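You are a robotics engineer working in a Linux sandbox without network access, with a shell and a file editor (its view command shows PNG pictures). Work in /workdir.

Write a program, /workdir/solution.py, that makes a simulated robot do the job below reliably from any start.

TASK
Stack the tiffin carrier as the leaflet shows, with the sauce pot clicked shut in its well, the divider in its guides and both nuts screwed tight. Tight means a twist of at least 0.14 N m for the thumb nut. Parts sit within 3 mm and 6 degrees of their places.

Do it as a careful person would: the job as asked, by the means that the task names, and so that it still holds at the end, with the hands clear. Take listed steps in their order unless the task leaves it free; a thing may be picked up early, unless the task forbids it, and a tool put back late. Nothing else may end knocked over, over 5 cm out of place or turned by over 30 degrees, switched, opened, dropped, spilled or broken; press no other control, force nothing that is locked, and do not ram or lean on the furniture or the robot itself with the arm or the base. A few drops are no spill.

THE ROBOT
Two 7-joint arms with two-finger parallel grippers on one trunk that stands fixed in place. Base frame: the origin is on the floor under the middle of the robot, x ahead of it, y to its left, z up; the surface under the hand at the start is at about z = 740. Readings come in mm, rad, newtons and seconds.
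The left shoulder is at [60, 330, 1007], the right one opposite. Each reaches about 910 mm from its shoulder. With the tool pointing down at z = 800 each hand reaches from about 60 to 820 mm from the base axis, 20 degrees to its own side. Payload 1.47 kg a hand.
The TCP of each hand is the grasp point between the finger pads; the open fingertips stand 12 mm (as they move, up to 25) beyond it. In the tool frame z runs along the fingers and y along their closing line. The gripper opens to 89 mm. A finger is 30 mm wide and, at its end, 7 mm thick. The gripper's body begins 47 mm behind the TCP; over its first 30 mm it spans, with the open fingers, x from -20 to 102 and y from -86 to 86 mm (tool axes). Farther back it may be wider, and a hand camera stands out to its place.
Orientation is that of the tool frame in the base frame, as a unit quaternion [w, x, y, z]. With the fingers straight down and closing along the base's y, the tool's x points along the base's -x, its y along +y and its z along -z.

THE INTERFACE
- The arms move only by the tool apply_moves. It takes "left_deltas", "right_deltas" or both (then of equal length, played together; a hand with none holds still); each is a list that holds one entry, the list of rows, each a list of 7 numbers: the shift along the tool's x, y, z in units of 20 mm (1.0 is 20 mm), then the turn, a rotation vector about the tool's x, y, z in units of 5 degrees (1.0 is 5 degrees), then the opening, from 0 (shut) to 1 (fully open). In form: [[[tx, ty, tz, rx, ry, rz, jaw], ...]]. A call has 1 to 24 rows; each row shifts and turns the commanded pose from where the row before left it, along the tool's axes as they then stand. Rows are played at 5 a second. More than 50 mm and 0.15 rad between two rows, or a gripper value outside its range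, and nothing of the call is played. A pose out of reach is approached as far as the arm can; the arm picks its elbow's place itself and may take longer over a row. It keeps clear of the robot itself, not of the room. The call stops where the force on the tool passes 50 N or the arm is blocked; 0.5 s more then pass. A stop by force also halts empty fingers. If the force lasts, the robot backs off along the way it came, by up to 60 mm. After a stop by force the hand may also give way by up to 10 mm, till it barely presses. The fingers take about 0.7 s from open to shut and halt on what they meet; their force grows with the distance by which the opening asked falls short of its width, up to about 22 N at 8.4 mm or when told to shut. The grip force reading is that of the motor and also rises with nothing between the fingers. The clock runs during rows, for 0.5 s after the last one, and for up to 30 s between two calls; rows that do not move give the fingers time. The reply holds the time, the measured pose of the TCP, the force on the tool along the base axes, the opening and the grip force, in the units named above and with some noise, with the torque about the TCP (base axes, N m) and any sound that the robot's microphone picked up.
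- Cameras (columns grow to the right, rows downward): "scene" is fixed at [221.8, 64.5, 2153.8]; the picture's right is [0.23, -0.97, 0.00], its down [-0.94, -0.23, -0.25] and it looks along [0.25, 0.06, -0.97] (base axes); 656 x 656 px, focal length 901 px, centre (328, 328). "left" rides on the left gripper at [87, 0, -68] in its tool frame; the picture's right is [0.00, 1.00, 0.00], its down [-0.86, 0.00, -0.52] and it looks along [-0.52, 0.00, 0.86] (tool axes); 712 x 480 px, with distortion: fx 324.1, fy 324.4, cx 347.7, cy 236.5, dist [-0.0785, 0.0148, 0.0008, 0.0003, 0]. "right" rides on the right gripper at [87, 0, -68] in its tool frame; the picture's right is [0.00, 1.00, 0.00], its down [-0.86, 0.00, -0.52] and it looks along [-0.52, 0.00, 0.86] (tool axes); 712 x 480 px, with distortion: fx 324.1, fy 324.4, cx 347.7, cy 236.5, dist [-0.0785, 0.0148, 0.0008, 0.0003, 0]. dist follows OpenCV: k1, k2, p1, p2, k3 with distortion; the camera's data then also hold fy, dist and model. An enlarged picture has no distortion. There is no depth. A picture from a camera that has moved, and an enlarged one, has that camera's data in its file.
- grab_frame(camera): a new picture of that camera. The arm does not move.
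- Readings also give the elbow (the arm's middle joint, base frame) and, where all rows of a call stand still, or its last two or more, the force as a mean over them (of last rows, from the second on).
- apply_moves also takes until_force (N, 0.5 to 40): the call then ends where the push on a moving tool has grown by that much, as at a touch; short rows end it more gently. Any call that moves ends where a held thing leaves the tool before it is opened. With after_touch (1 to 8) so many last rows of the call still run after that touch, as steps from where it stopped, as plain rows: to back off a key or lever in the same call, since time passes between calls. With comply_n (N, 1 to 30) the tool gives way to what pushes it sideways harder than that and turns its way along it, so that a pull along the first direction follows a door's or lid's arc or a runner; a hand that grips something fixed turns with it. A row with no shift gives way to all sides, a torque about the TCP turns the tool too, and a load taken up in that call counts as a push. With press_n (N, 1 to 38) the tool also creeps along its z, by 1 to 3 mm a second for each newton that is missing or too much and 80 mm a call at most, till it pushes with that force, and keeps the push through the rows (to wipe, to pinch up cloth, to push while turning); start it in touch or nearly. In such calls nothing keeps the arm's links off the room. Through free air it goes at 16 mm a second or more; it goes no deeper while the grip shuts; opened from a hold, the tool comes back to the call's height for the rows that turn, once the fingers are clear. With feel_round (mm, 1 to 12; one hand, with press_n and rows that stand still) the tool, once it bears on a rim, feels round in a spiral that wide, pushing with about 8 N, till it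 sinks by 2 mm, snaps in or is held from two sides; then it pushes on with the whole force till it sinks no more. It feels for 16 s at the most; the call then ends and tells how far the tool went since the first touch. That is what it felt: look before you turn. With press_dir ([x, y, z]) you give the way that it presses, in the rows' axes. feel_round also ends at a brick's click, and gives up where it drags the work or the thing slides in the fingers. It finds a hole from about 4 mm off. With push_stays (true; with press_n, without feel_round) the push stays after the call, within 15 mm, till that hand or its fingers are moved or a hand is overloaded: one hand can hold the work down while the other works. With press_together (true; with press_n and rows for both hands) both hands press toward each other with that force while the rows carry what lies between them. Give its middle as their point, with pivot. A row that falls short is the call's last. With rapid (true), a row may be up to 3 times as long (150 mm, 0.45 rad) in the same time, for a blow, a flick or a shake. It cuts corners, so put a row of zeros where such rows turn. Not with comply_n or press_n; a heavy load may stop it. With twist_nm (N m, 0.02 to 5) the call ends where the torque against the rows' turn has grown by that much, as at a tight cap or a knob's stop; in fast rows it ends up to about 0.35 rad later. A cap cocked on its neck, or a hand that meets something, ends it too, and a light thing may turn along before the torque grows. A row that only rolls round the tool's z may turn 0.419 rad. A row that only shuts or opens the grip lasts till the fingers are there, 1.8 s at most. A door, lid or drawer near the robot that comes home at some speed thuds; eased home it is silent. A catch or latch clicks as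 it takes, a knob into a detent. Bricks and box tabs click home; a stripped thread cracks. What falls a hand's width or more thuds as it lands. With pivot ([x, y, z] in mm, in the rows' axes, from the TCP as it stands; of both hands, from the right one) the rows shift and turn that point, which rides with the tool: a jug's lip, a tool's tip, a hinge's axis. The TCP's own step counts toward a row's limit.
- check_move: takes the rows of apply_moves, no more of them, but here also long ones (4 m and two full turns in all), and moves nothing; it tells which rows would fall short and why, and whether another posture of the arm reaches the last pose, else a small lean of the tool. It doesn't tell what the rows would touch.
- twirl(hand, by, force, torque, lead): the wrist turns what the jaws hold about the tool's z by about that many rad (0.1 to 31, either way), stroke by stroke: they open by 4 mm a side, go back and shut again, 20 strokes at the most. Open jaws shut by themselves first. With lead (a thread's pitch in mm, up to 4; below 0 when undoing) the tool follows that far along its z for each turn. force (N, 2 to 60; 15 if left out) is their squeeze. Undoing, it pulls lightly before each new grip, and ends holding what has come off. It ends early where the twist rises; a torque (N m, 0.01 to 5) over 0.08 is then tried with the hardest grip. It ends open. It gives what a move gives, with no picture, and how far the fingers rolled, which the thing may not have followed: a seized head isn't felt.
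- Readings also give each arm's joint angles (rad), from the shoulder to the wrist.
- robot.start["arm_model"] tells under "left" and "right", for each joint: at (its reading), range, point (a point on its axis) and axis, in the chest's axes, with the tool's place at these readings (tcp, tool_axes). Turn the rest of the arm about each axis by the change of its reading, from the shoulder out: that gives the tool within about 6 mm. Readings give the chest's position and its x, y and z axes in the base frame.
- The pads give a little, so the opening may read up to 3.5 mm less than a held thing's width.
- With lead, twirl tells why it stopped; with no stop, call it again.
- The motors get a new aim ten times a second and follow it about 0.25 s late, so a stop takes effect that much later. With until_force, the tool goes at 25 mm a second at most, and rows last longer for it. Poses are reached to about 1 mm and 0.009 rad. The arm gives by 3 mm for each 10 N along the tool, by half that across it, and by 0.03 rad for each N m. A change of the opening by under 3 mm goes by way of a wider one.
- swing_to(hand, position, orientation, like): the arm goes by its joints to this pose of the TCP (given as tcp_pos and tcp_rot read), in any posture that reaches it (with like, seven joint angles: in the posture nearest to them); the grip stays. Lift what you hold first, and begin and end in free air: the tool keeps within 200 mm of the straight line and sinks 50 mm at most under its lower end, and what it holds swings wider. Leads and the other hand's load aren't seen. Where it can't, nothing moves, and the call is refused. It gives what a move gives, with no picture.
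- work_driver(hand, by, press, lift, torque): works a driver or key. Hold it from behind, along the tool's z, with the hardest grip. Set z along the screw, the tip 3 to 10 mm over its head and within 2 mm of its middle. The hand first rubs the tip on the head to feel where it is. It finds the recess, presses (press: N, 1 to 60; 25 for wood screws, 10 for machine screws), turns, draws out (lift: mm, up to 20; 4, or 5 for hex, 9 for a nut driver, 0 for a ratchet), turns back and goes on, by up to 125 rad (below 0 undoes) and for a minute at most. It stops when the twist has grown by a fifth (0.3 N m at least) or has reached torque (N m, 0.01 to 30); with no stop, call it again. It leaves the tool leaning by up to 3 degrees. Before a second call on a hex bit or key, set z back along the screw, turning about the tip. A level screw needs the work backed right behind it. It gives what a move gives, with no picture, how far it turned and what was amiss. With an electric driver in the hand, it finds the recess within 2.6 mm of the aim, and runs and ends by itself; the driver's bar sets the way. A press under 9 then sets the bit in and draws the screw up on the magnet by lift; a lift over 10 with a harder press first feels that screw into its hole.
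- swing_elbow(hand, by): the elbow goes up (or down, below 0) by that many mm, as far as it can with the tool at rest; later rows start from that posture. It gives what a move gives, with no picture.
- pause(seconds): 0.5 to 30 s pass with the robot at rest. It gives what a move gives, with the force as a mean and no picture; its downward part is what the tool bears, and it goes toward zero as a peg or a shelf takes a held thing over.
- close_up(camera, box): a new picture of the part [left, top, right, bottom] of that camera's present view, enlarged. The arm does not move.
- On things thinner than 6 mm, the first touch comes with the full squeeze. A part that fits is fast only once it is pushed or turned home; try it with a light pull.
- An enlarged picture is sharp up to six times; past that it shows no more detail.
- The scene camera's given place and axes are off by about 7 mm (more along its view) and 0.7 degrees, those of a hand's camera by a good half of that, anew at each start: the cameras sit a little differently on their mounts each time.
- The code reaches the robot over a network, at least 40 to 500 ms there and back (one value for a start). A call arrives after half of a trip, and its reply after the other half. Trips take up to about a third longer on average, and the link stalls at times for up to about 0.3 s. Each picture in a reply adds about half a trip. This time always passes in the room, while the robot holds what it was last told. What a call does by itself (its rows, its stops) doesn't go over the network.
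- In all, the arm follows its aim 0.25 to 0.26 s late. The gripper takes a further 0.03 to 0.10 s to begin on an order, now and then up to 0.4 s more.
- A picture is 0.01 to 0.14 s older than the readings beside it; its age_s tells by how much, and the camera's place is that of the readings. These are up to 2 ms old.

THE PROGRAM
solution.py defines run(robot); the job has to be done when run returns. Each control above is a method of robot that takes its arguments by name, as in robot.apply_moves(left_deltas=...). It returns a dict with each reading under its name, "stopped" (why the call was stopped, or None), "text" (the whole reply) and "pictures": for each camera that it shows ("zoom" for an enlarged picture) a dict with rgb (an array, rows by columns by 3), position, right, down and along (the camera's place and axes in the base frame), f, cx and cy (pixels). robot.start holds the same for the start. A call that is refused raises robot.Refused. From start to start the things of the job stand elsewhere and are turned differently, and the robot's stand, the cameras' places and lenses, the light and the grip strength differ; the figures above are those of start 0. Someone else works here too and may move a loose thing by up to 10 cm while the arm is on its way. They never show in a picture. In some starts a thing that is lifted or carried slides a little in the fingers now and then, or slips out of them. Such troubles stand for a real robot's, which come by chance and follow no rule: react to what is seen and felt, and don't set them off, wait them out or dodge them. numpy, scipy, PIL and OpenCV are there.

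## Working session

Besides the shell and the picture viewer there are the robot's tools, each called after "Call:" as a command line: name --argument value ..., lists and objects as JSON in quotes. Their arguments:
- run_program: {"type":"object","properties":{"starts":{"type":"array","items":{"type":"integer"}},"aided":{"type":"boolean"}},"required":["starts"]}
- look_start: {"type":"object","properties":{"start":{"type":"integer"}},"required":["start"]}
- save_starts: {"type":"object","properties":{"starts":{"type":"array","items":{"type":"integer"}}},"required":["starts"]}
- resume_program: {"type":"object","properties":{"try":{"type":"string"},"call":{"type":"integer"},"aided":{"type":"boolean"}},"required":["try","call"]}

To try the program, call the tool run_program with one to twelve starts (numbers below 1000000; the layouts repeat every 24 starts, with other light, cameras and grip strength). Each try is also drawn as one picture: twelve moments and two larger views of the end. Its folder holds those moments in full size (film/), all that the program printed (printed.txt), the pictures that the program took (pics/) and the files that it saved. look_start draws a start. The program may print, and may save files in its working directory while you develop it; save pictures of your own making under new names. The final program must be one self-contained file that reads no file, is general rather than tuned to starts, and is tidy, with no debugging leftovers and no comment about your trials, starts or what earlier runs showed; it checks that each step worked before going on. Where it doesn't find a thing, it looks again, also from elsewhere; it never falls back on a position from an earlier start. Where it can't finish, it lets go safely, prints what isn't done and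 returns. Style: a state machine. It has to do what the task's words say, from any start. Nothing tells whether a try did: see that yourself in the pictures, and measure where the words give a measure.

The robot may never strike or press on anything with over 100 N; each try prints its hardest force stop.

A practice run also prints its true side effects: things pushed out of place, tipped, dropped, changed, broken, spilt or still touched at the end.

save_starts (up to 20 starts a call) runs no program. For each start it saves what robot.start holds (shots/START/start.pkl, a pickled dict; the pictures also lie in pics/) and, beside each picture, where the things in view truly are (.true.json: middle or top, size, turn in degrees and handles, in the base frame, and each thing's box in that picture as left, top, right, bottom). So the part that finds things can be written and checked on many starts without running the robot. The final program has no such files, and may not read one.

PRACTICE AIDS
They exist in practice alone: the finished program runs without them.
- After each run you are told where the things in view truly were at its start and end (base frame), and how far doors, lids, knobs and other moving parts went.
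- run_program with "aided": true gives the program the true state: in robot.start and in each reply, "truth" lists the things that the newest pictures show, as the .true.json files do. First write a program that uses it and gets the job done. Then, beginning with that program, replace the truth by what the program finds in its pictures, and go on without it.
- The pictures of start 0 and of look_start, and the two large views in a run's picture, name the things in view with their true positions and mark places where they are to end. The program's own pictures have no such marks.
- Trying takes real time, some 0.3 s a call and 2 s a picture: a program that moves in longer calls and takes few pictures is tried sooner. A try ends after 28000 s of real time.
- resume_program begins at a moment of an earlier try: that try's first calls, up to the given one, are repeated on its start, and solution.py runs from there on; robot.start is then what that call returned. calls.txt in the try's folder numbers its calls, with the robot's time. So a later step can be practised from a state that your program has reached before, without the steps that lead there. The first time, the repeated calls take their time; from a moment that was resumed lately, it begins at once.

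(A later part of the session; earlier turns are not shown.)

```bash
cd /workdir && grep -n "state_screw" runs/019_start1/out.txt | head; awk '/state_screw/{f=1} f' runs/019_start1/out.txt | grep -v -E "grab_frame|close_up" | cut -c1-210 | head -130
```

```text
161:== state_screw step 0 call 95 real 241
162:   height 6.4 tilt 0.2 (state_screw)
262:!! TROUBLE state_screw the nut does not come tight
280:== state_screw step 0 call 171 real 480
281:   height 2.4 tilt 0.2 (state_screw)
381:!! TROUBLE state_screw the nut does not come tight
== state_screw step 0 call 95 real 241
   height 6.4 tilt 0.2 (state_screw)
  #96 145s apply9 l [649.3, 245.2, 937.2] w24.4 F[0.5, 0.5, -0.6] M[0.05, 0.01, 0.01] {'twist_nm': 0.15} 
   Q [ 0.71  0.56 -0.74  1.52  0.39  1.21 -1.15] wall 119 roll 1.2
  #97 147s apply2 l [649.3, 245.2, 937.3] w30.4 F[0.06, -0.23, 0.23] M[-0.04, -0.01, 0.0]  
  #98 148s pause l [649.3, 245.2, 937.3] w30.4 F[-0.01, 0.25, -0.12] M[-0.01, 0.02, 0.0]  
 FIT find_nut nut_edges #99 at [649.41 244.85 905.79] yaw 113.5 tilt 0.0 moved [0.24 0.43 0.49] [0. 0. 0.] agree 1.00
  #100 150s apply7 l [649.4, 244.8, 936.5] w30.4 F[0.6, 0.0, -0.7] M[0.05, -0.01, 0.02]  
   Q [ 0.95  0.78 -1.18  1.49  0.73  1.35  1.07] wall 176 roll -1.21
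  #101 152s apply2 l [649.4, 244.7, 936.7] w25.1 F[0.13, 0.02, 0.36] M[0.01, 0.0, 0.0]  
  #102 156s apply18 l [649.0, 244.7, 936.3] w25.1 F[-0.2, -1.3, -0.5] M[-0.06, 0.01, 0.0] {'twist_nm': 0.15} 
   Q [ 0.73  0.57 -0.77  1.52  0.41  1.22 -1.16] wall 123 roll 1.19
  #103 157s apply2 l [649.5, 244.2, 937.2] w30.7 F[-0.2, -0.1, -0.34] M[-0.01, -0.01, -0.03]  
  #104 158s pause l [649.5, 244.2, 937.2] w30.7 F[0.01, 0.11, -0.14] M[-0.01, 0.03, -0.01]  
 FIT find_nut nut_edges #105 at [649.34 244.35 905.52] yaw 113.5 tilt 0.0 moved [-0.08 -0.5   0.03] [0. 0. 0.] agree 1.00
  #106 160s apply6 l [649.5, 243.6, 938.3] w30.7 F[-0.9, 0.1, -0.2] M[0.05, -0.01, -0.02]  
   Q [ 0.95  0.77 -1.16  1.49  0.71  1.34  1.08] wall 175 roll -1.2
  #107 162s apply2 l [649.4, 244.0, 937.8] w24.9 F[0.17, 0.24, 0.1] M[0.04, -0.02, 0.0]  
  #108 166s apply18 l [649.1, 244.6, 937.4] w24.9 F[1.6, 1.5, 0.5] M[-0.04, 0.02, -0.02] {'twist_nm': 0.15} 
   Q [ 0.73  0.56 -0.77  1.52  0.41  1.22 -1.16] wall 122 roll 1.2
  #109 167s apply2 l [649.0, 244.6, 937.4] w31.0 F[0.37, 0.14, -0.31] M[0.0, 0.0, 0.01]  
  #110 168s pause l [649.0, 244.6, 937.4] w31.0 F[-0.28, -0.12, 0.23] M[0.01, 0.0, 0.05]  
 FIT find_nut nut_edges #111 at [649.33 243.95 905.22] yaw 113.5 tilt 0.0 moved [-0.01 -0.41  0.  ] [0. 0. 0.] agree 0.99
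  #112 171s apply7 l [648.9, 244.3, 937.7] w31.0 F[-0.6, 0.1, -0.8] M[-0.05, 0.0, 0.05]  
   Q [ 0.96  0.78 -1.18  1.49  0.73  1.35  1.07] wall 176 roll -1.2
  #113 172s apply2 l [648.8, 244.4, 937.0] w24.8 F[0.47, 0.35, -0.13] M[-0.01, -0.01, 0.04]  
  #114 176s apply18 l [649.3, 244.8, 936.8] w24.3 F[-0.3, -0.5, -0.4] M[0.02, 0.03, 0.03] {'twist_nm': 0.15} 
   Q [ 0.72  0.57 -0.77  1.52  0.41  1.22 -1.16] wall 123 roll 1.2
  #115 178s apply2 l [649.2, 244.6, 937.7] w30.4 F[-0.06, 0.05, -0.32] M[0.0, -0.01, 0.04]  
  #116 179s pause l [649.2, 244.6, 937.8] w30.4 F[0.14, 0.13, -0.39] M[0.0, -0.05, 0.0]  
 FIT find_nut nut_edges #117 at [649.18 244.33 904.96] yaw 113.5 tilt 0.0 moved [-0.14  0.38  0.04] [0. 0. 0.] agree 0.97
  #118 182s apply7 l [649.6, 244.4, 937.4] w30.4 F[0.6, -0.9, -0.2] M[-0.03, 0.01, 0.0]  
   Q [ 0.95  0.78 -1.18  1.49  0.73  1.35  1.07] wall 175 roll -1.2
  #119 183s apply2 l [649.6, 244.5, 937.0] w24.6 F[-0.32, 0.13, 0.34] M[0.02, 0.0, 0.02]  
  #120 188s apply18 l [649.2, 244.5, 937.2] w24.6 F[0.0, -0.3, -0.7] M[0.07, -0.04, 0.04] {'twist_nm': 0.15} 
   Q [ 0.73  0.57 -0.77  1.52  0.41  1.22 -1.16] wall 123 roll 1.2
  #121 190s apply2 l [649.3, 244.6, 937.9] w30.2 F[-0.05, -0.06, -0.35] M[0.0, 0.01, -0.02]  
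  #122 191s pause l [649.3, 244.6, 938.1] w30.2 F[-0.04, -0.19, 0.22] M[0.0, 0.01, -0.01]  
 FIT find_nut nut_edges #123 at [649.16 244.85 904.41] yaw 113.5 tilt 0.0 moved [-0.02  0.53 -0.25] [0. 0. 0.] agree 0.98
  #124 193s apply6 l [649.8, 244.1, 937.4] w30.2 F[0.5, -0.1, -1.0] M[-0.03, -0.02, 0.03]  
   Q [ 0.95  0.78 -1.18  1.49  0.73  1.35  1.07] wall 175 roll -1.2
  #125 194s apply2 l [649.7, 244.5, 937.0] w23.9 F[-0.07, 0.45, -0.18] M[0.0, 0.0, 0.0]  
  #126 198s apply18 l [648.7, 245.0, 936.7] w23.9 F[-0.2, 2.1, -0.8] M[0.07, 0.05, -0.01] {'twist_nm': 0.15} 
   Q [ 0.73  0.56 -0.77  1.52  0.41  1.22 -1.16] wall 123 roll 1.2
  #127 200s apply2 l [648.8, 244.9, 936.7] w30.5 F[-0.24, 0.29, -0.31] M[0.03, 0.01, 0.02]  
  #128 201s pause l [648.8, 244.9, 936.7] w30.5 F[-0.08, 0.15, -0.1] M[-0.01, -0.02, -0.02]  
 FIT find_nut nut_edges #129 at [649.07 244.17 904.08] yaw 113.5 tilt 0.0 moved [-0.09 -0.68 -0.04] [0. 0. 0.] agree 0.98
  #130 203s apply7 l [648.7, 245.2, 938.1] w30.5 F[-0.7, -0.1, -0.7] M[-0.02, 0.01, 0.01]  
   Q [ 0.95  0.78 -1.18  1.5   0.73  1.35  1.07] wall 175 roll -1.21
  #131 205s apply2 l [648.7, 244.0, 937.5] w24.8 F[0.02, 0.17, 0.29] M[0.03, -0.03, 0.0]  
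  #132 209s apply18 l [649.1, 245.0, 937.0] w24.8 F[0.6, 1.0, 0.0] M[0.02, -0.02, -0.01] {'twist_nm': 0.15} 
   Q [ 0.72  0.56 -0.76  1.52  0.41  1.22 -1.16] wall 122 roll 1.2
  #133 210s apply2 l [649.0, 244.6, 937.0] w29.9 F[0.05, 0.3, 0.04] M[-0.02, 0.01, 0.0]  
  #134 211s pause l [649.0, 244.6, 937.0] w29.9 F[0.1, 0.0, -0.29] M[-0.01, 0.01, 0.01]  
 FIT find_nut nut_edges #135 at [649.19 244.65 903.65] yaw 113.5 tilt 0.0 moved [ 0.12  0.48 -0.13] [0. 0. 0.] agree 0.98
  #136 214s apply7 l [649.2, 244.7, 936.8] w29.9 F[-0.4, 0.1, -0.8] M[0.04, 0.02, -0.07]  
   Q [ 0.95  0.78 -1.17  1.49  0.72  1.35  1.07] wall 176 roll -1.21
  #137 215s apply2 l [649.1, 244.5, 936.7] w24.4 F[-0.2, -0.18, 0.15] M[0.03, -0.02, 0.04]  
  #138 220s apply18 l [649.5, 243.9, 937.5] w24.4 F[-0.6, 0.9, -0.6] M[0.12, -0.05, -0.01] {'twist_nm': 0.15} 
   Q [ 0.73  0.56 -0.77  1.52  0.4   1.22 -1.15] wall 123 roll 1.2
  #139 222s apply2 l [649.4, 244.7, 937.4] w30.4 F[-0.06, 0.31, -0.42] M[0.03, -0.03, -0.01]  
  #140 223s pause l [649.4, 244.6, 937.5] w30.4 F[0.32, -0.17, 0.07] M[0.03, -0.02, -0.01]  
 FIT find_nut nut_edges #141 at [649.86 244.13 903.3 ] yaw 113.5 tilt 0.0 moved [ 0.66 -0.52 -0.05] [0. 0. 0.] agree 0.99
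  #142 225s apply6 l [650.1, 244.5, 937.4] w30.4 F[-0.1, 0.2, -0.2] M[-0.03, 0.0, 0.01]  
   Q [ 0.95  0.78 -1.17  1.49  0.73  1.35  1.07] wall 175 roll -1.2
  #143 226s apply2 l [650.1, 244.6, 937.4] w24.7 F[0.08, -0.13, 0.09] M[0.0, -0.02, 0.04]  
  #144 231s apply18 l [649.3, 244.4, 936.8] w24.7 F[-1.2, 0.3, -0.2] M[0.0, 0.0, 0.03] {'twist_nm': 0.15} 
   Q [ 0.72  0.56 -0.76  1.52  0.4   1.22 -1.16] wall 121 roll 1.2
  #145 232s apply2 l [649.3, 244.4, 936.8] w30.6 F[-0.3, 0.23, 0.28] M[0.0, 0.03, 0.02]  
  #146 233s pause l [649.3, 244.4, 936.8] w30.6 F[-0.08, -0.11, 0.05] M[0.01, -0.03, -0.03]  
 FIT find_nut nut_edges #147 at [649.32 244.16 902.95] yaw 113.5 tilt 0.0 moved [-0.53  0.04 -0.05] [0. 0. 0.] agree 0.98
  #148 236s apply7 l [650.0, 243.8, 937.7] w30.6 F[0.2, 0.5, -0.1] M[0.01, 0.0, 0.04]  
   Q [ 0.95  0.78 -1.17  1.49  0.73  1.35  1.08] wall 176 roll -1.21
  #149 237s apply2 l [649.7, 244.3, 937.2] w24.6 F[0.0, 0.58, 0.06] M[-0.01, 0.01, -0.02]  
  #150 241s apply18 l [649.1, 244.8, 936.9] w24.6 F[0.2, 1.5, -0.8] M[0.02, 0.03, 0.06] {'twist_nm': 0.15} 
   Q [ 0.72  0.56 -0.76  1.52  0.4   1.22 -1.15] wall 121 roll 1.2
  #151 242s apply2 l [649.2, 243.9, 936.9] w30.9 F[0.15, 0.48, 0.05] M[0.01, 0.01, -0.04]  
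  #152 244s pause l [649.2, 243.8, 936.9] w30.9 F[0.15, -0.16, 0.01] M[-0.04, 0.01, 0.02]  
 FIT find_nut nut_edges #153 at [649.37 244.49 902.54] yaw 113.5 tilt 0.0 moved [ 0.05  0.32 -0.11] [0. 0. 0.] agree 1.00
  #154 246s apply7 l [649.3, 244.4, 937.2] w30.9 F[-0.1, -0.1, -0.4] M[0.02, -0.03, -0.01]  
   Q [ 0.95  0.78 -1.18  1.49  0.73  1.35  1.07] wall 176 roll -1.21
  #155 247s apply2 l [648.8, 244.4, 937.1] w24.3 F[-0.11, 0.28, 0.07] M[0.0, -0.05, 0.0]  
  #156 252s apply18 l [650.5, 244.1, 937.4] w24.3 F[1.3, 1.6, 0.2] M[0.04, -0.03, 0.02] {'twist_nm': 0.15} 
   Q [ 0.73  0.57 -0.77  1.51  0.41  1.22 -1.15] wall 124 roll 1.2
  #157 254s apply2 l [649.6, 244.1, 937.2] w30.4 F[0.21, 0.2, -0.33] M[-0.02, 0.02, 0.0]  
  #158 256s pause l [649.7, 244.1, 937.3] w30.4 F[0.11, 0.04, 0.08] M[0.02, 0.0, -0.02]  
 FIT find_nut nut_edges #159 at [650.78 244.4  901.99] yaw 113.5 tilt 0.0 moved [ 1.4  -0.09 -0.25] [0. 0. 0.] agree 1.00
  #160 258s apply6 l [649.9, 245.0, 937.4] w30.4 F[-0.1, 0.2, 0.3] M[0.0, -0.02, 0.0]  
   Q [ 0.95  0.78 -1.17  1.49  0.72  1.35  1.07] wall 175 roll -1.2
  #161 259s apply2 l [650.0, 245.1, 937.4] w24.8 F[0.17, -0.14, -0.01] M[0.02, -0.03, 0.04]  
!! TROUBLE state_screw the nut does not come tight
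SCREW: the nut does not come tight
== state_retake step 0 call 161 real 460
  #162 260s apply2 l [649.2, 245.0, 937.3] w32.0 F[0.05, 0.06, -0.07] M[-0.01, 0.0, 0.01]  
  #163 262s apply4 l [650.3, 246.1, 1025.1] w32.0 F[0.6, 0.3, 0.0] M[-0.04, -0.03, -0.01]  
  #164 264s swing l [651.2, 244.4, 1025.1] w32.0 F[0.1, 0.7, -0.6] M[0.0, 0.03, -0.01]  
  #165 265s apply3 l [653.1, 246.2, 965.2] w32.0 F[0.1, -0.2, -0.8] M[0.01, 0.03, 0.01]  
   miss [ 2.13  1.68 -1.  ]
  #166 266s pause l [653.1, 245.9, 965.6] w32.0 F[-0.08, -0.07, -0.22] M[0.03, 0.0, 0.02]  
 FIT find_nut nut_edges #167 at [650.18 245.12 902.12] yaw 113.5 tilt 0.0 moved [-0.59  0.72 -0.43] [0. 0. 0.] agree 0.97
  #168 269s apply11 l [650.0, 245.4, 934.7] w32.0 F[-0.1, 1.3, 1.0] M[-0.01, -0.03, 0.01] {'until_force': 4} 
  #169 271s apply2 l [650.2, 245.3, 934.8] w24.8 F[-0.03, -0.5, 0.45] M[0.01, -0.03, 0.01]  
  #170 272s pause l [650.2, 245.3, 934.8] w24.8 F[0.16, -0.99, 0.32] M[0.03, -0.02, 0.0]  
 FIT read_hold nut_edges #171 at [649.79 245.13 902.18] yaw 113.6 tilt 0.2 moved [-0.79 -0.08 -1.2 ] [-0.04 -0.25  0.  ] agree 1.00
 FIT read_hold nut_edges #171 at [649.8  245.13 902.18] yaw 113.6 tilt 0.2 moved [-0.79 -0.08 -1.2 ] [-0.04 -0.25  0.  ] agree 1.00
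!! slid nut RETAKE [-0.8  0.1  1.2] [ 0.3 -0.  -0. ]
== state_screw step 0 call 171 real 480
   height 2.4 tilt 0.2 (state_screw)
  #172 275s apply9 l [650.2, 244.7, 934.5] w24.8 F[0.6, -0.4, 0.1] M[0.01, -0.02, -0.02] {'twist_nm': 0.15} 
   Q [ 0.67  0.55 -0.68  1.52  0.36  1.2  -1.13] wall 112 roll 1.2
  #173 276s apply2 l [650.2, 244.7, 934.5] w31.0 F[0.08, -0.19, -0.11] M[-0.04, 0.01, 0.0]  
  #174 277s pause l [650.2, 244.7, 934.5] w31.0 F[-0.29, 0.09, 0.09] M[0.02, -0.03, -0.03]  
 FIT find_nut nut_edges #175 at [649.91 244.99 901.91] yaw 113.5 tilt 0.0 moved [-0.28 -0.13  0.62] [0. 0. 0.] agree 1.00
  #176 279s apply7 l [650.1, 246.1, 935.1] w31.0 F[0.5, -0.2, 1.0] M[-0.03, 0.01, -0.01]  
   Q [ 0.93  0.74 -1.11  1.5   0.68  1.31  1.1 ] wall 173 roll -1.21
  #177 281s apply2 l [650.2, 245.8, 934.3] w25.1 F[0.27, 0.23, -0.21] M[0.01, 0.02, 0.01]  
  #178 285s apply18 l [649.7, 245.3, 933.8] w25.1 F[-0.4, -2.5, -0.3] M[0.0, 0.0, -0.01] {'twist_nm': 0.15} 
   Q [ 0.67  0.55 -0.69  1.52  0.36  1.2  -1.13] wall 113 roll 1.2
  #179 286s apply2 l [649.7, 245.5, 933.8] w30.8 F[0.19, -0.44, -0.17] M[0.02, -0.03, -0.03]  
  #180 287s pause l [649.7, 245.5, 933.8] w30.8 F[-0.15, 0.12, -0.09] M[-0.03, 0.01, 0.02]  
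 FIT find_nut nut_edges #181 at [649.32 245.77 901.64] yaw 113.5 tilt 0.0 moved [-0.59  0.78  0.03] [0. 0. 0.] agree 0.99
  #182 290s apply6 l [650.2, 245.3, 934.8] w30.8 F[0.1, 0.4, 0.4] M[-0.03, 0.0, 0.02]  
   Q [ 0.93  0.75 -1.12  1.5   0.69  1.32  1.09] wall 173 roll -1.2
  #183 291s apply2 l [650.0, 245.2, 934.4] w24.9 F[-0.21, 0.54, 0.17] M[0.01, -0.04, 0.04]  
  #184 296s apply18 l [650.5, 245.9, 933.8] w24.9 F[-0.1, 0.7, -0.1] M[0.03, 0.01, 0.01] {'twist_nm': 0.15} 
   Q [ 0.66  0.55 -0.68  1.52  0.36  1.21 -1.13] wall 112 roll 1.2
  #185 298s apply2 l [650.0, 245.6, 934.0] w30.5 F[-0.19, 0.1, -0.48] M[-0.05, 0.04, -0.01]  
  #186 299s pause l [650.0, 245.6, 934.0] w30.5 F[0.0, 0.24, -0.08] M[0.04, -0.04, 0.0]  
 FIT find_nut nut_edges #187 at [650.74 245.12 901.04] yaw 113.5 tilt 0.0 moved [ 1.42 -0.66 -0.31] [0. 0. 0.] agree 0.99
  #188 301s apply7 l [649.3, 246.3, 934.7] w30.5 F[-0.3, 0.1, -0.2] M[-0.07, 0.0, 0.01]  
```

```bash
cd /workdir && awk '/state_screw/{f=1} f' runs/019_start1/out.txt | grep -E "twist_nm|find_nut" | cut -c1-200 | tail -24; echo; awk '/state_screw/{f=1} f' runs/019_start23/out.txt | grep -E "twist_nm|find_nut" | cut -c1-240 | tail -24; echo; grep -h twirl runs/016_start1[89]/out.txt runs/016_start2[01]/out.txt | cut -c1-520
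```

```text
 FIT find_nut nut_edges #159 at [650.78 244.4  901.99] yaw 113.5 tilt 0.0 moved [ 1.4  -0.09 -0.25] [0. 0. 0.] agree 1.00
 FIT find_nut nut_edges #167 at [650.18 245.12 902.12] yaw 113.5 tilt 0.0 moved [-0.59  0.72 -0.43] [0. 0. 0.] agree 0.97
  #172 275s apply9 l [650.2, 244.7, 934.5] w24.8 F[0.6, -0.4, 0.1] M[0.01, -0.02, -0.02] {'twist_nm': 0.15} 
 FIT find_nut nut_edges #175 at [649.91 244.99 901.91] yaw 113.5 tilt 0.0 moved [-0.28 -0.13  0.62] [0. 0. 0.] agree 1.00
  #178 285s apply18 l [649.7, 245.3, 933.8] w25.1 F[-0.4, -2.5, -0.3] M[0.0, 0.0, -0.01] {'twist_nm': 0.15} 
 FIT find_nut nut_edges #181 at [649.32 245.77 901.64] yaw 113.5 tilt 0.0 moved [-0.59  0.78  0.03] [0. 0. 0.] agree 0.99
  #184 296s apply18 l [650.5, 245.9, 933.8] w24.9 F[-0.1, 0.7, -0.1] M[0.03, 0.01, 0.01] {'twist_nm': 0.15} 
 FIT find_nut nut_edges #187 at [650.74 245.12 901.04] yaw 113.5 tilt 0.0 moved [ 1.42 -0.66 -0.31] [0. 0. 0.] agree 0.99
  #190 307s apply18 l [649.9, 245.5, 934.7] w24.6 F[1.3, 3.4, 2.9] M[0.27, -0.08, 0.03] {'twist_nm': 0.15} 
 FIT find_nut nut_edges #193 at [650.15 245.05 900.59] yaw 113.5 tilt 0.0 moved [-0.59 -0.07 -0.15] [0. 0. 0.] agree 0.97
  #196 317s apply18 l [650.0, 245.0, 934.0] w24.7 F[0.1, -0.1, 0.1] M[-0.03, 0.01, -0.01] {'twist_nm': 0.15} 
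 FIT find_nut nut_edges #199 at [649.67 245.09 900.46] yaw 113.5 tilt 0.0 moved [-0.48  0.04  0.18] [0. 0. 0.] agree 1.00
  #202 329s apply18 l [650.2, 245.8, 933.6] w24.3 F[-1.0, 2.2, -0.3] M[0.06, 0.04, -0.07] {'twist_nm': 0.15} stopped in row 18: the torque grew by the amount asked; the commanded pose is now the measu
 FIT find_nut nut_edges #205 at [650.39 244.3  900.01] yaw 113.5 tilt 0.0 moved [ 0.72 -0.79 -0.16] [0. 0. 0.] agree 0.99
  #208 345s apply24 l [649.9, 244.7, 934.0] w24.3 F[-1.1, -1.9, -0.8] M[0.04, -0.01, 0.15] {'twist_nm': 0.22} 
 FIT find_nut nut_edges #211 at [650.02 244.31 900.12] yaw 113.5 tilt 0.0 moved [-0.37  0.01  0.42] [0. 0. 0.] agree 0.99
  #214 360s apply24 l [649.4, 244.4, 933.6] w24.3 F[-2.5, -1.5, 1.0] M[0.01, 0.02, 0.13] {'twist_nm': 0.22} 
 FIT find_nut nut_edges #217 at [648.37 244.79 900.17] yaw 113.5 tilt 0.0 moved [-1.66  0.48  0.34] [0. 0. 0.] agree 0.99
  #220 374s apply24 l [650.2, 245.3, 933.6] w24.2 F[-1.1, 1.1, -1.2] M[0.03, -0.02, 0.1] {'twist_nm': 0.22} 
 FIT find_nut nut_edges #223 at [647.62 247.22 900.15] yaw 113.5 tilt 0.0 moved [-0.74  2.43  0.28] [0. 0. 0.] agree 1.00
  #226 385s apply24 l [650.0, 244.3, 933.6] w24.5 F[2.2, 0.9, 0.3] M[0.01, 0.02, 0.1] {'twist_nm': 0.22} 
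 FIT find_nut nut_edges #229 at [650.02 243.84 900.11] yaw 113.5 tilt 0.0 moved [ 2.4  -3.38  0.26] [0. 0. 0.] agree 0.99
  #232 398s apply24 l [649.9, 244.1, 933.8] w24.5 F[-0.1, -2.6, -0.1] M[-0.02, 0.03, 0.09] {'twist_nm': 0.22} 
 FIT find_nut nut_edges #235 at [650.88 243.36 900.02] yaw 113.5 tilt 0.0 moved [ 0.86 -0.48  0.21] [0. 0. 0.] agree 0.99

 FIT find_nut nut_edges #168 at [636.62 214.98 901.93] yaw 32.0 tilt 0.0 moved [-0.42  1.55 -0.15] [0. 0. 0.] agree 1.00
 FIT find_nut nut_edges #176 at [636.48 214.9  902.12] yaw 32.0 tilt 0.0 moved [-0.14 -0.08 -0.43] [0. 0. 0.] agree 0.98
  #181 303s apply9 l [636.8, 214.5, 933.3] w24.8 F[-0.1, -0.8, -0.1] M[0.04, 0.0, 0.0] {'twist_nm': 0.15} 
 FIT find_nut nut_edges #184 at [636.92 215.13 901.93] yaw 32.0 tilt 0.0 moved [0.44 0.22 0.13] [0. 0. 0.] agree 0.99
  #187 314s apply18 l [636.6, 214.8, 933.7] w24.9 F[-0.4, 1.2, -0.1] M[-0.01, 0.01, 0.01] {'twist_nm': 0.15} 
 FIT find_nut nut_edges #190 at [636.82 214.55 901.52] yaw 32.0 tilt 0.0 moved [-0.11 -0.58 -0.11] [0. 0. 0.] agree 0.99
  #193 326s apply18 l [637.7, 214.6, 933.1] w24.3 F[0.6, -0.8, -2.0] M[0.0, -0.05, 0.02] {'twist_nm': 0.15} 
 FIT find_nut nut_edges #196 at [637.58 215.54 900.97] yaw 32.0 tilt 0.0 moved [ 0.77  1.   -0.25] [0. 0. 0.] agree 0.98
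  #199 338s apply18 l [637.2, 214.3, 933.2] w24.7 F[-0.1, -0.7, -0.7] M[0.0, -0.01, 0.0] {'twist_nm': 0.15} 
 FIT find_nut nut_edges #202 at [637.42 214.63 900.78] yaw 32.0 tilt 0.0 moved [-0.17 -0.91  0.11] [0. 0. 0.] agree 1.00
  #205 350s apply18 l [637.0, 214.5, 933.6] w24.0 F[-0.7, -0.8, -0.7] M[-0.03, 0.01, -0.02] {'twist_nm': 0.15} 
 FIT find_nut nut_edges #208 at [636.84 215.33 900.27] yaw 32.0 tilt 0.0 moved [-0.57  0.7  -0.21] [0. 0. 0.] agree 1.00
  #211 360s apply18 l [637.2, 213.5, 933.6] w24.9 F[-0.9, -0.5, 0.8] M[0.0, 0.01, -0.13] {'twist_nm': 0.15} stopped in row 13: the torque grew by the amount asked; the commanded pose is now the measured one
 FIT find_nut nut_edges #214 at [637.86 213.48 899.94] yaw 32.0 tilt 0.0 moved [ 1.02 -1.86 -0.04] [0. 0. 0.] agree 1.00
  #217 374s apply24 l [637.9, 213.3, 934.4] w24.9 F[-0.7, -1.0, 0.7] M[0.01, 0.0, 0.11] {'twist_nm': 0.22} 
 FIT find_nut nut_edges #220 at [637.63 213.6  900.09] yaw 32.0 tilt 0.0 moved [-0.23  0.12  0.45] [0. 0. 0.] agree 0.99
  #223 389s apply24 l [637.5, 214.1, 933.5] w24.5 F[-1.4, 0.8, -0.3] M[0.02, 0.01, 0.2] {'twist_nm': 0.22} 
 FIT find_nut nut_edges #226 at [636.85 214.78 900.01] yaw 32.0 tilt 0.0 moved [-0.79  1.18  0.22] [0. 0. 0.] agree 0.99
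  #229 405s apply24 l [637.6, 214.8, 934.0] w24.3 F[-1.0, 1.2, -0.1] M[0.0, 0.03, 0.18] {'twist_nm': 0.22} 
 FIT find_nut nut_edges #232 at [635.92 216.21 900.14] yaw 32.0 tilt 0.0 moved [-0.92  1.43  0.43] [0. 0. 0.] agree 0.98
  #235 420s apply24 l [637.2, 214.3, 934.0] w24.9 F[0.2, 0.2, 0.0] M[0.01, 0.0, 0.12] {'twist_nm': 0.22} 
 FIT find_nut nut_edges #238 at [637.27 214.36 900.11] yaw 32.0 tilt 0.0 moved [ 1.35 -1.85  0.27] [0. 0. 0.] agree 0.98
  #241 436s apply24 l [638.8, 213.8, 934.1] w24.3 F[0.7, -0.5, 2.4] M[0.02, 0.04, 0.19] {'twist_nm': 0.22} 
 FIT find_nut nut_edges #244 at [639.08 213.68 900.03] yaw 32.0 tilt 0.0 moved [ 1.81 -0.68  0.22] [0. 0. 0.] agree 0.98

  #532 827s twirl l [607.5, 76.0, 934.5] w37.4 F[0.08, 0.07, 0.13] M[0.0, -0.03, 0.01] {'by': 25.0, 'force': 15, 'torque': 0.22, 'lead': 1.0} fingers rolled: 18.675 | strokes: 7
  #536 889s twirl l [607.5, 75.9, 932.7] w37.4 F[0.05, -0.04, -0.31] M[0.04, 0.01, 0.01] {'by': 25.0, 'force': 15, 'torque': 0.22, 'lead': 1.0} fingers rolled: 16.057 | strokes: 6
  #540 915s twirl l [607.2, 76.1, 930.6] w37.4 F[-0.04, -0.14, 0.06] M[-0.01, 0.01, -0.01] {'by': 25.0, 'force': 15, 'torque': 0.22, 'lead': 1.0} fingers rolled: 2.356 | strokes: 3 | stopped: the twist at the wrist rose to the torque asked for
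  #586 1032s twirl l [622.1, 213.8, 933.7] w37.4 F[0.14, -0.01, -0.13] M[-0.01, 0.01, 0.03] {'by': 25.0, 'force': 15, 'torque': 0.22, 'lead': 1.0} fingers rolled: 18.675 | strokes: 7
  #590 1104s twirl l [622.7, 213.2, 932.7] w37.4 F[-0.02, -0.05, 0.16] M[-0.02, -0.01, 0.01] {'by': 25.0, 'force': 15, 'torque': 0.22, 'lead': 1.0} fingers rolled: 19.024 | strokes: 7
  #594 1126s twirl l [621.7, 213.1, 933.1] w37.4 F[0.07, -0.04, -0.14] M[-0.01, 0.02, -0.03] {'by': 25.0, 'force': 15, 'torque': 0.22, 'lead': 1.0} fingers rolled: 0.035 | strokes: 2 | stopped: the twist at the wrist rose to the torque asked for
  #575 942s twirl l [615.3, 186.5, 935.8] w37.6 F[-0.08, -0.12, 0.13] M[-0.02, 0.0, 0.05] {'by': 25.0, 'force': 15, 'torque': 0.22, 'lead': 1.0} fingers rolled: 18.5 | strokes: 7
  #579 1005s twirl l [614.4, 186.5, 932.7] w37.6 F[0.17, -0.1, 0.1] M[0.0, -0.02, 0.0] {'by': 25.0, 'force': 15, 'torque': 0.22, 'lead': 1.0} fingers rolled: 16.057 | strokes: 6
  #583 1031s twirl l [614.5, 187.2, 931.5] w37.6 F[0.09, -0.08, 0.17] M[-0.01, -0.02, 0.03] {'by': 25.0, 'force': 15, 'torque': 0.22, 'lead': 1.0} fingers rolled: 2.356 | strokes: 3 | stopped: the twist at the wrist rose to the torque asked for
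  #673 1216s twirl l [609.9, 324.5, 934.8] w37.1 F[-0.04, 0.15, 0.21] M[0.01, 0.02, -0.01] {'by': 25.0, 'force': 15, 'torque': 0.22, 'lead': 1.0} fingers rolled: 18.5 | strokes: 7
  #677 1278s twirl l [609.1, 324.5, 931.9] w37.7 F[-0.05, -0.04, -0.09] M[0.01, -0.02, -0.01] {'by': 25.0, 'force': 15, 'torque': 0.22, 'lead': 1.0} fingers rolled: 15.882 | strokes: 6
  #681 1304s twirl l [609.5, 325.1, 929.8] w37.2 F[-0.06, 0.22, -0.27] M[-0.01, 0.01, -0.03] {'by': 25.0, 'force': 15, 'torque': 0.22, 'lead': 1.0} fingers rolled: 2.461 | strokes: 3 | stopped: the twist at the wrist rose to the torque asked for
  #565 1020s twirl l [638.3, 45.4, 936.3] w37.4 F[0.06, -0.12, 0.21] M[-0.01, 0.02, 0.02] {'by': 25.0, 'force': 15, 'torque': 0.22, 'lead': 1.0} fingers rolled: 18.85 | strokes: 7
  #569 1083s twirl l [638.5, 45.8, 933.5] w37.4 F[0.05, 0.06, 0.04] M[0.04, 0.02, 0.02] {'by': 25.0, 'force': 15, 'torque': 0.22, 'lead': 1.0} fingers rolled: 15.882 | strokes: 6
  #573 1110s twirl l [638.1, 46.3, 933.2] w37.4 F[-0.03, 0.05, -0.13] M[-0.02, -0.02, 0.02] {'by': 25.0, 'force': 15, 'torque': 0.22, 'lead': 1.0} fingers rolled: 2.356 | strokes: 3 | stopped: the twist at the wrist rose to the torque asked for
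  #618 1234s twirl l [650.0, 183.7, 935.6] w37.9 F[0.06, 0.0, 0.17] M[0.03, 0.04, 0.0] {'by': 25.0, 'force': 15, 'torque': 0.22, 'lead': 1.0} fingers rolled: 18.675 | strokes: 7
  #622 1314s twirl l [649.3, 184.1, 931.1] w37.5 F[0.28, -0.11, -0.09] M[-0.02, 0.02, -0.03] {'by': 25.0, 'force': 15, 'torque': 0.22, 'lead': 1.0} fingers rolled: 18.361 | strokes: 8 | stopped: the twist at the wrist rose to the torque asked for
  #600 897s twirl l [584.6, 63.0, 935.4] w37.6 F[-0.27, 0.24, -0.09] M[0.02, 0.03, -0.02] {'by': 25.0, 'force': 15, 'torque': 0.22, 'lead': 1.0} fingers rolled: 18.5 | strokes: 7
  #604 959s twirl l [584.2, 62.6, 931.7] w37.6 F[-0.16, 0.39, 0.06] M[0.02, -0.03, 0.01] {'by': 25.0, 'force': 15, 'torque': 0.22, 'lead': 1.0} fingers rolled: 16.057 | strokes: 6
  #608 985s twirl l [584.3, 62.8, 932.7] w37.6 F[-0.09, 0.01, -0.19] M[0.02, -0.02, 0.02] {'by': 25.0, 'force': 15, 'torque': 0.22, 'lead': 1.0} fingers rolled: 2.356 | strokes: 3 | stopped: the twist at the wrist rose to the torque asked for
  #689 1149s twirl l [583.6, 200.1, 934.6] w37.9 F[0.05, 0.11, 0.0] M[-0.03, -0.01, 0.0] {'by': 25.0, 'force': 15, 'torque': 0.22, 'lead': 1.0} fingers rolled: 18.5 | strokes: 7
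  #693 1220s twirl l [584.3, 200.5, 933.3] w37.4 F[-0.03, 0.2, 0.23] M[0.02, 0.01, 0.0] {'by': 25.0, 'force': 15, 'torque': 0.22, 'lead': 1.0} fingers rolled: 19.024 | strokes: 7
  #697 1242s twirl l [584.2, 200.1, 932.3] w37.4 F[0.17, -0.23, -0.16] M[0.0, -0.01, -0.01] {'by': 25.0, 'force': 15, 'torque': 0.22, 'lead': 1.0} fingers rolled: 0.035 | strokes: 2 | stopped: the twist at the wrist rose to the torque asked for
```

```bash
cd /workdir && ls runs/019_start1 | grep -v -E "^(f0|s[0-9]|room)" ; sed -n 100,104p runs/019_start1/calls.txt | cut -c1-900; cat dev/x5b.py; cat dev/ed.py
```

```text
calls.txt
film
film.png
fits.pkl
out.txt
pics
printed.txt
solution.py
track.pkl
100 150.4 s apply_moves
101 151.6 s apply_moves
102 155.9 s apply_moves
103 157.1 s apply_moves
104 158.2 s pause
# practice only: log the posture during the strokes, and measure the nuts' breakaway twist at the end
_roll=Arm.roll
def roll(a,middle,angle,row,lead=0.0,**o):
    r=_roll(a,middle,angle,row,lead,**o); q=a.reading('joint angles')
    print('   Q',q,'wall',round(a.wall_gap(q)),'roll',round(yaw_of(inverse(middle)@a.tool),2)); return r
Arm.roll=roll
_fin=Job.state_finish
def twist(arm,n=3):
    v=[]
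    for _ in range(n): arm.call('pause',seconds=0.5); v.append(arm.reading('ft_torque')[2])
    return np.mean(v)
def finish(job):
    arm=job.arm
    if len(job.stacked)==len(STEPS) and not hasattr(job,'tested'):
        job.tested=1; job.set_frame(job.locate(FRAME,job.carrier_edges)[0]); load=job.released; yaw=yaw_of(job.seat)
        for x in (-POST_X,POST_X):
            job.seat=level_pose(moved(job.frame,[x,0,NUT_Z]),yaw); arm.grip(33); arm.travel(raised(job.seat,35)@inverse(load.hold))
            nut=job.find_nut(0,6); arm.lower(nut@inverse(load.hold),3,4); arm.grip(0); m=arm.aim; out=[]
            for a in np.arange(1,9)*-0.02:
                _roll(arm,m,a,0.03); out.append(f'{yaw_of(inverse(m)@arm.tool):.3f}:{twist(arm):.2f}')
            print('!! UNDO',x,*out); out=[]
            for a in np.arange(-7,12)*0.02:
                _roll(arm,m,a,0.03); out.append(f'{yaw_of(inverse(m)@arm.tool):.3f}:{twist(arm):.2f}')
            print('!! REDO',x,*out)
            arm.grip(31); arm.glide(arm.aim@pose((0,0,-45)),step=12); job.set_frame(job.locate(FRAME,job.carrier_edges)[0])
    return _fin(job)
Job.state_finish=finish

ALL=STEPS; STROKES_PER_TRY=11; TRIES_PER_STEP=2
def cal(job):
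    global STEPS
    job.left.calibrate_camera(job.locate(GREEN_TIN)[0]); job.right.camera.calibrated=True
    STEPS=(max(ALL[-2:],key=lambda s:moved(job.frame,[s.x,0,0])[1]),)
    return State.FIND_CARRIER
Job.state_calibrate=cal
SAVE=0
def sub(f,a,b,n=1):
    f={'a':'a_base','b':'b_parts','c':'c_vision','d':'d_room','e':'e_arm','f':'f_plan','g':'g_job'}.get(f,f); f=f if '/' in f else f'/workdir/src/{f}.py'
    s=open(f).read(); assert s.count(a)==n,(f,a,s.count(a)); open(f,'w').write(s.replace(a,b))
def between_marks(f,a,b,new):
    f={'a':'a_base','b':'b_parts','c':'c_vision','d':'d_room','e':'e_arm','f':'f_plan','g':'g_job'}.get(f,f); f=f if '/' in f else f'/workdir/src/{f}.py'
    s=open(f).read(); assert s.count(a)==1,(a,s.count(a)); i=s.index(a); j=s.index(b,i+1) if b else len(s); open(f,'w').write(s[:i]+new+s[j:])
```

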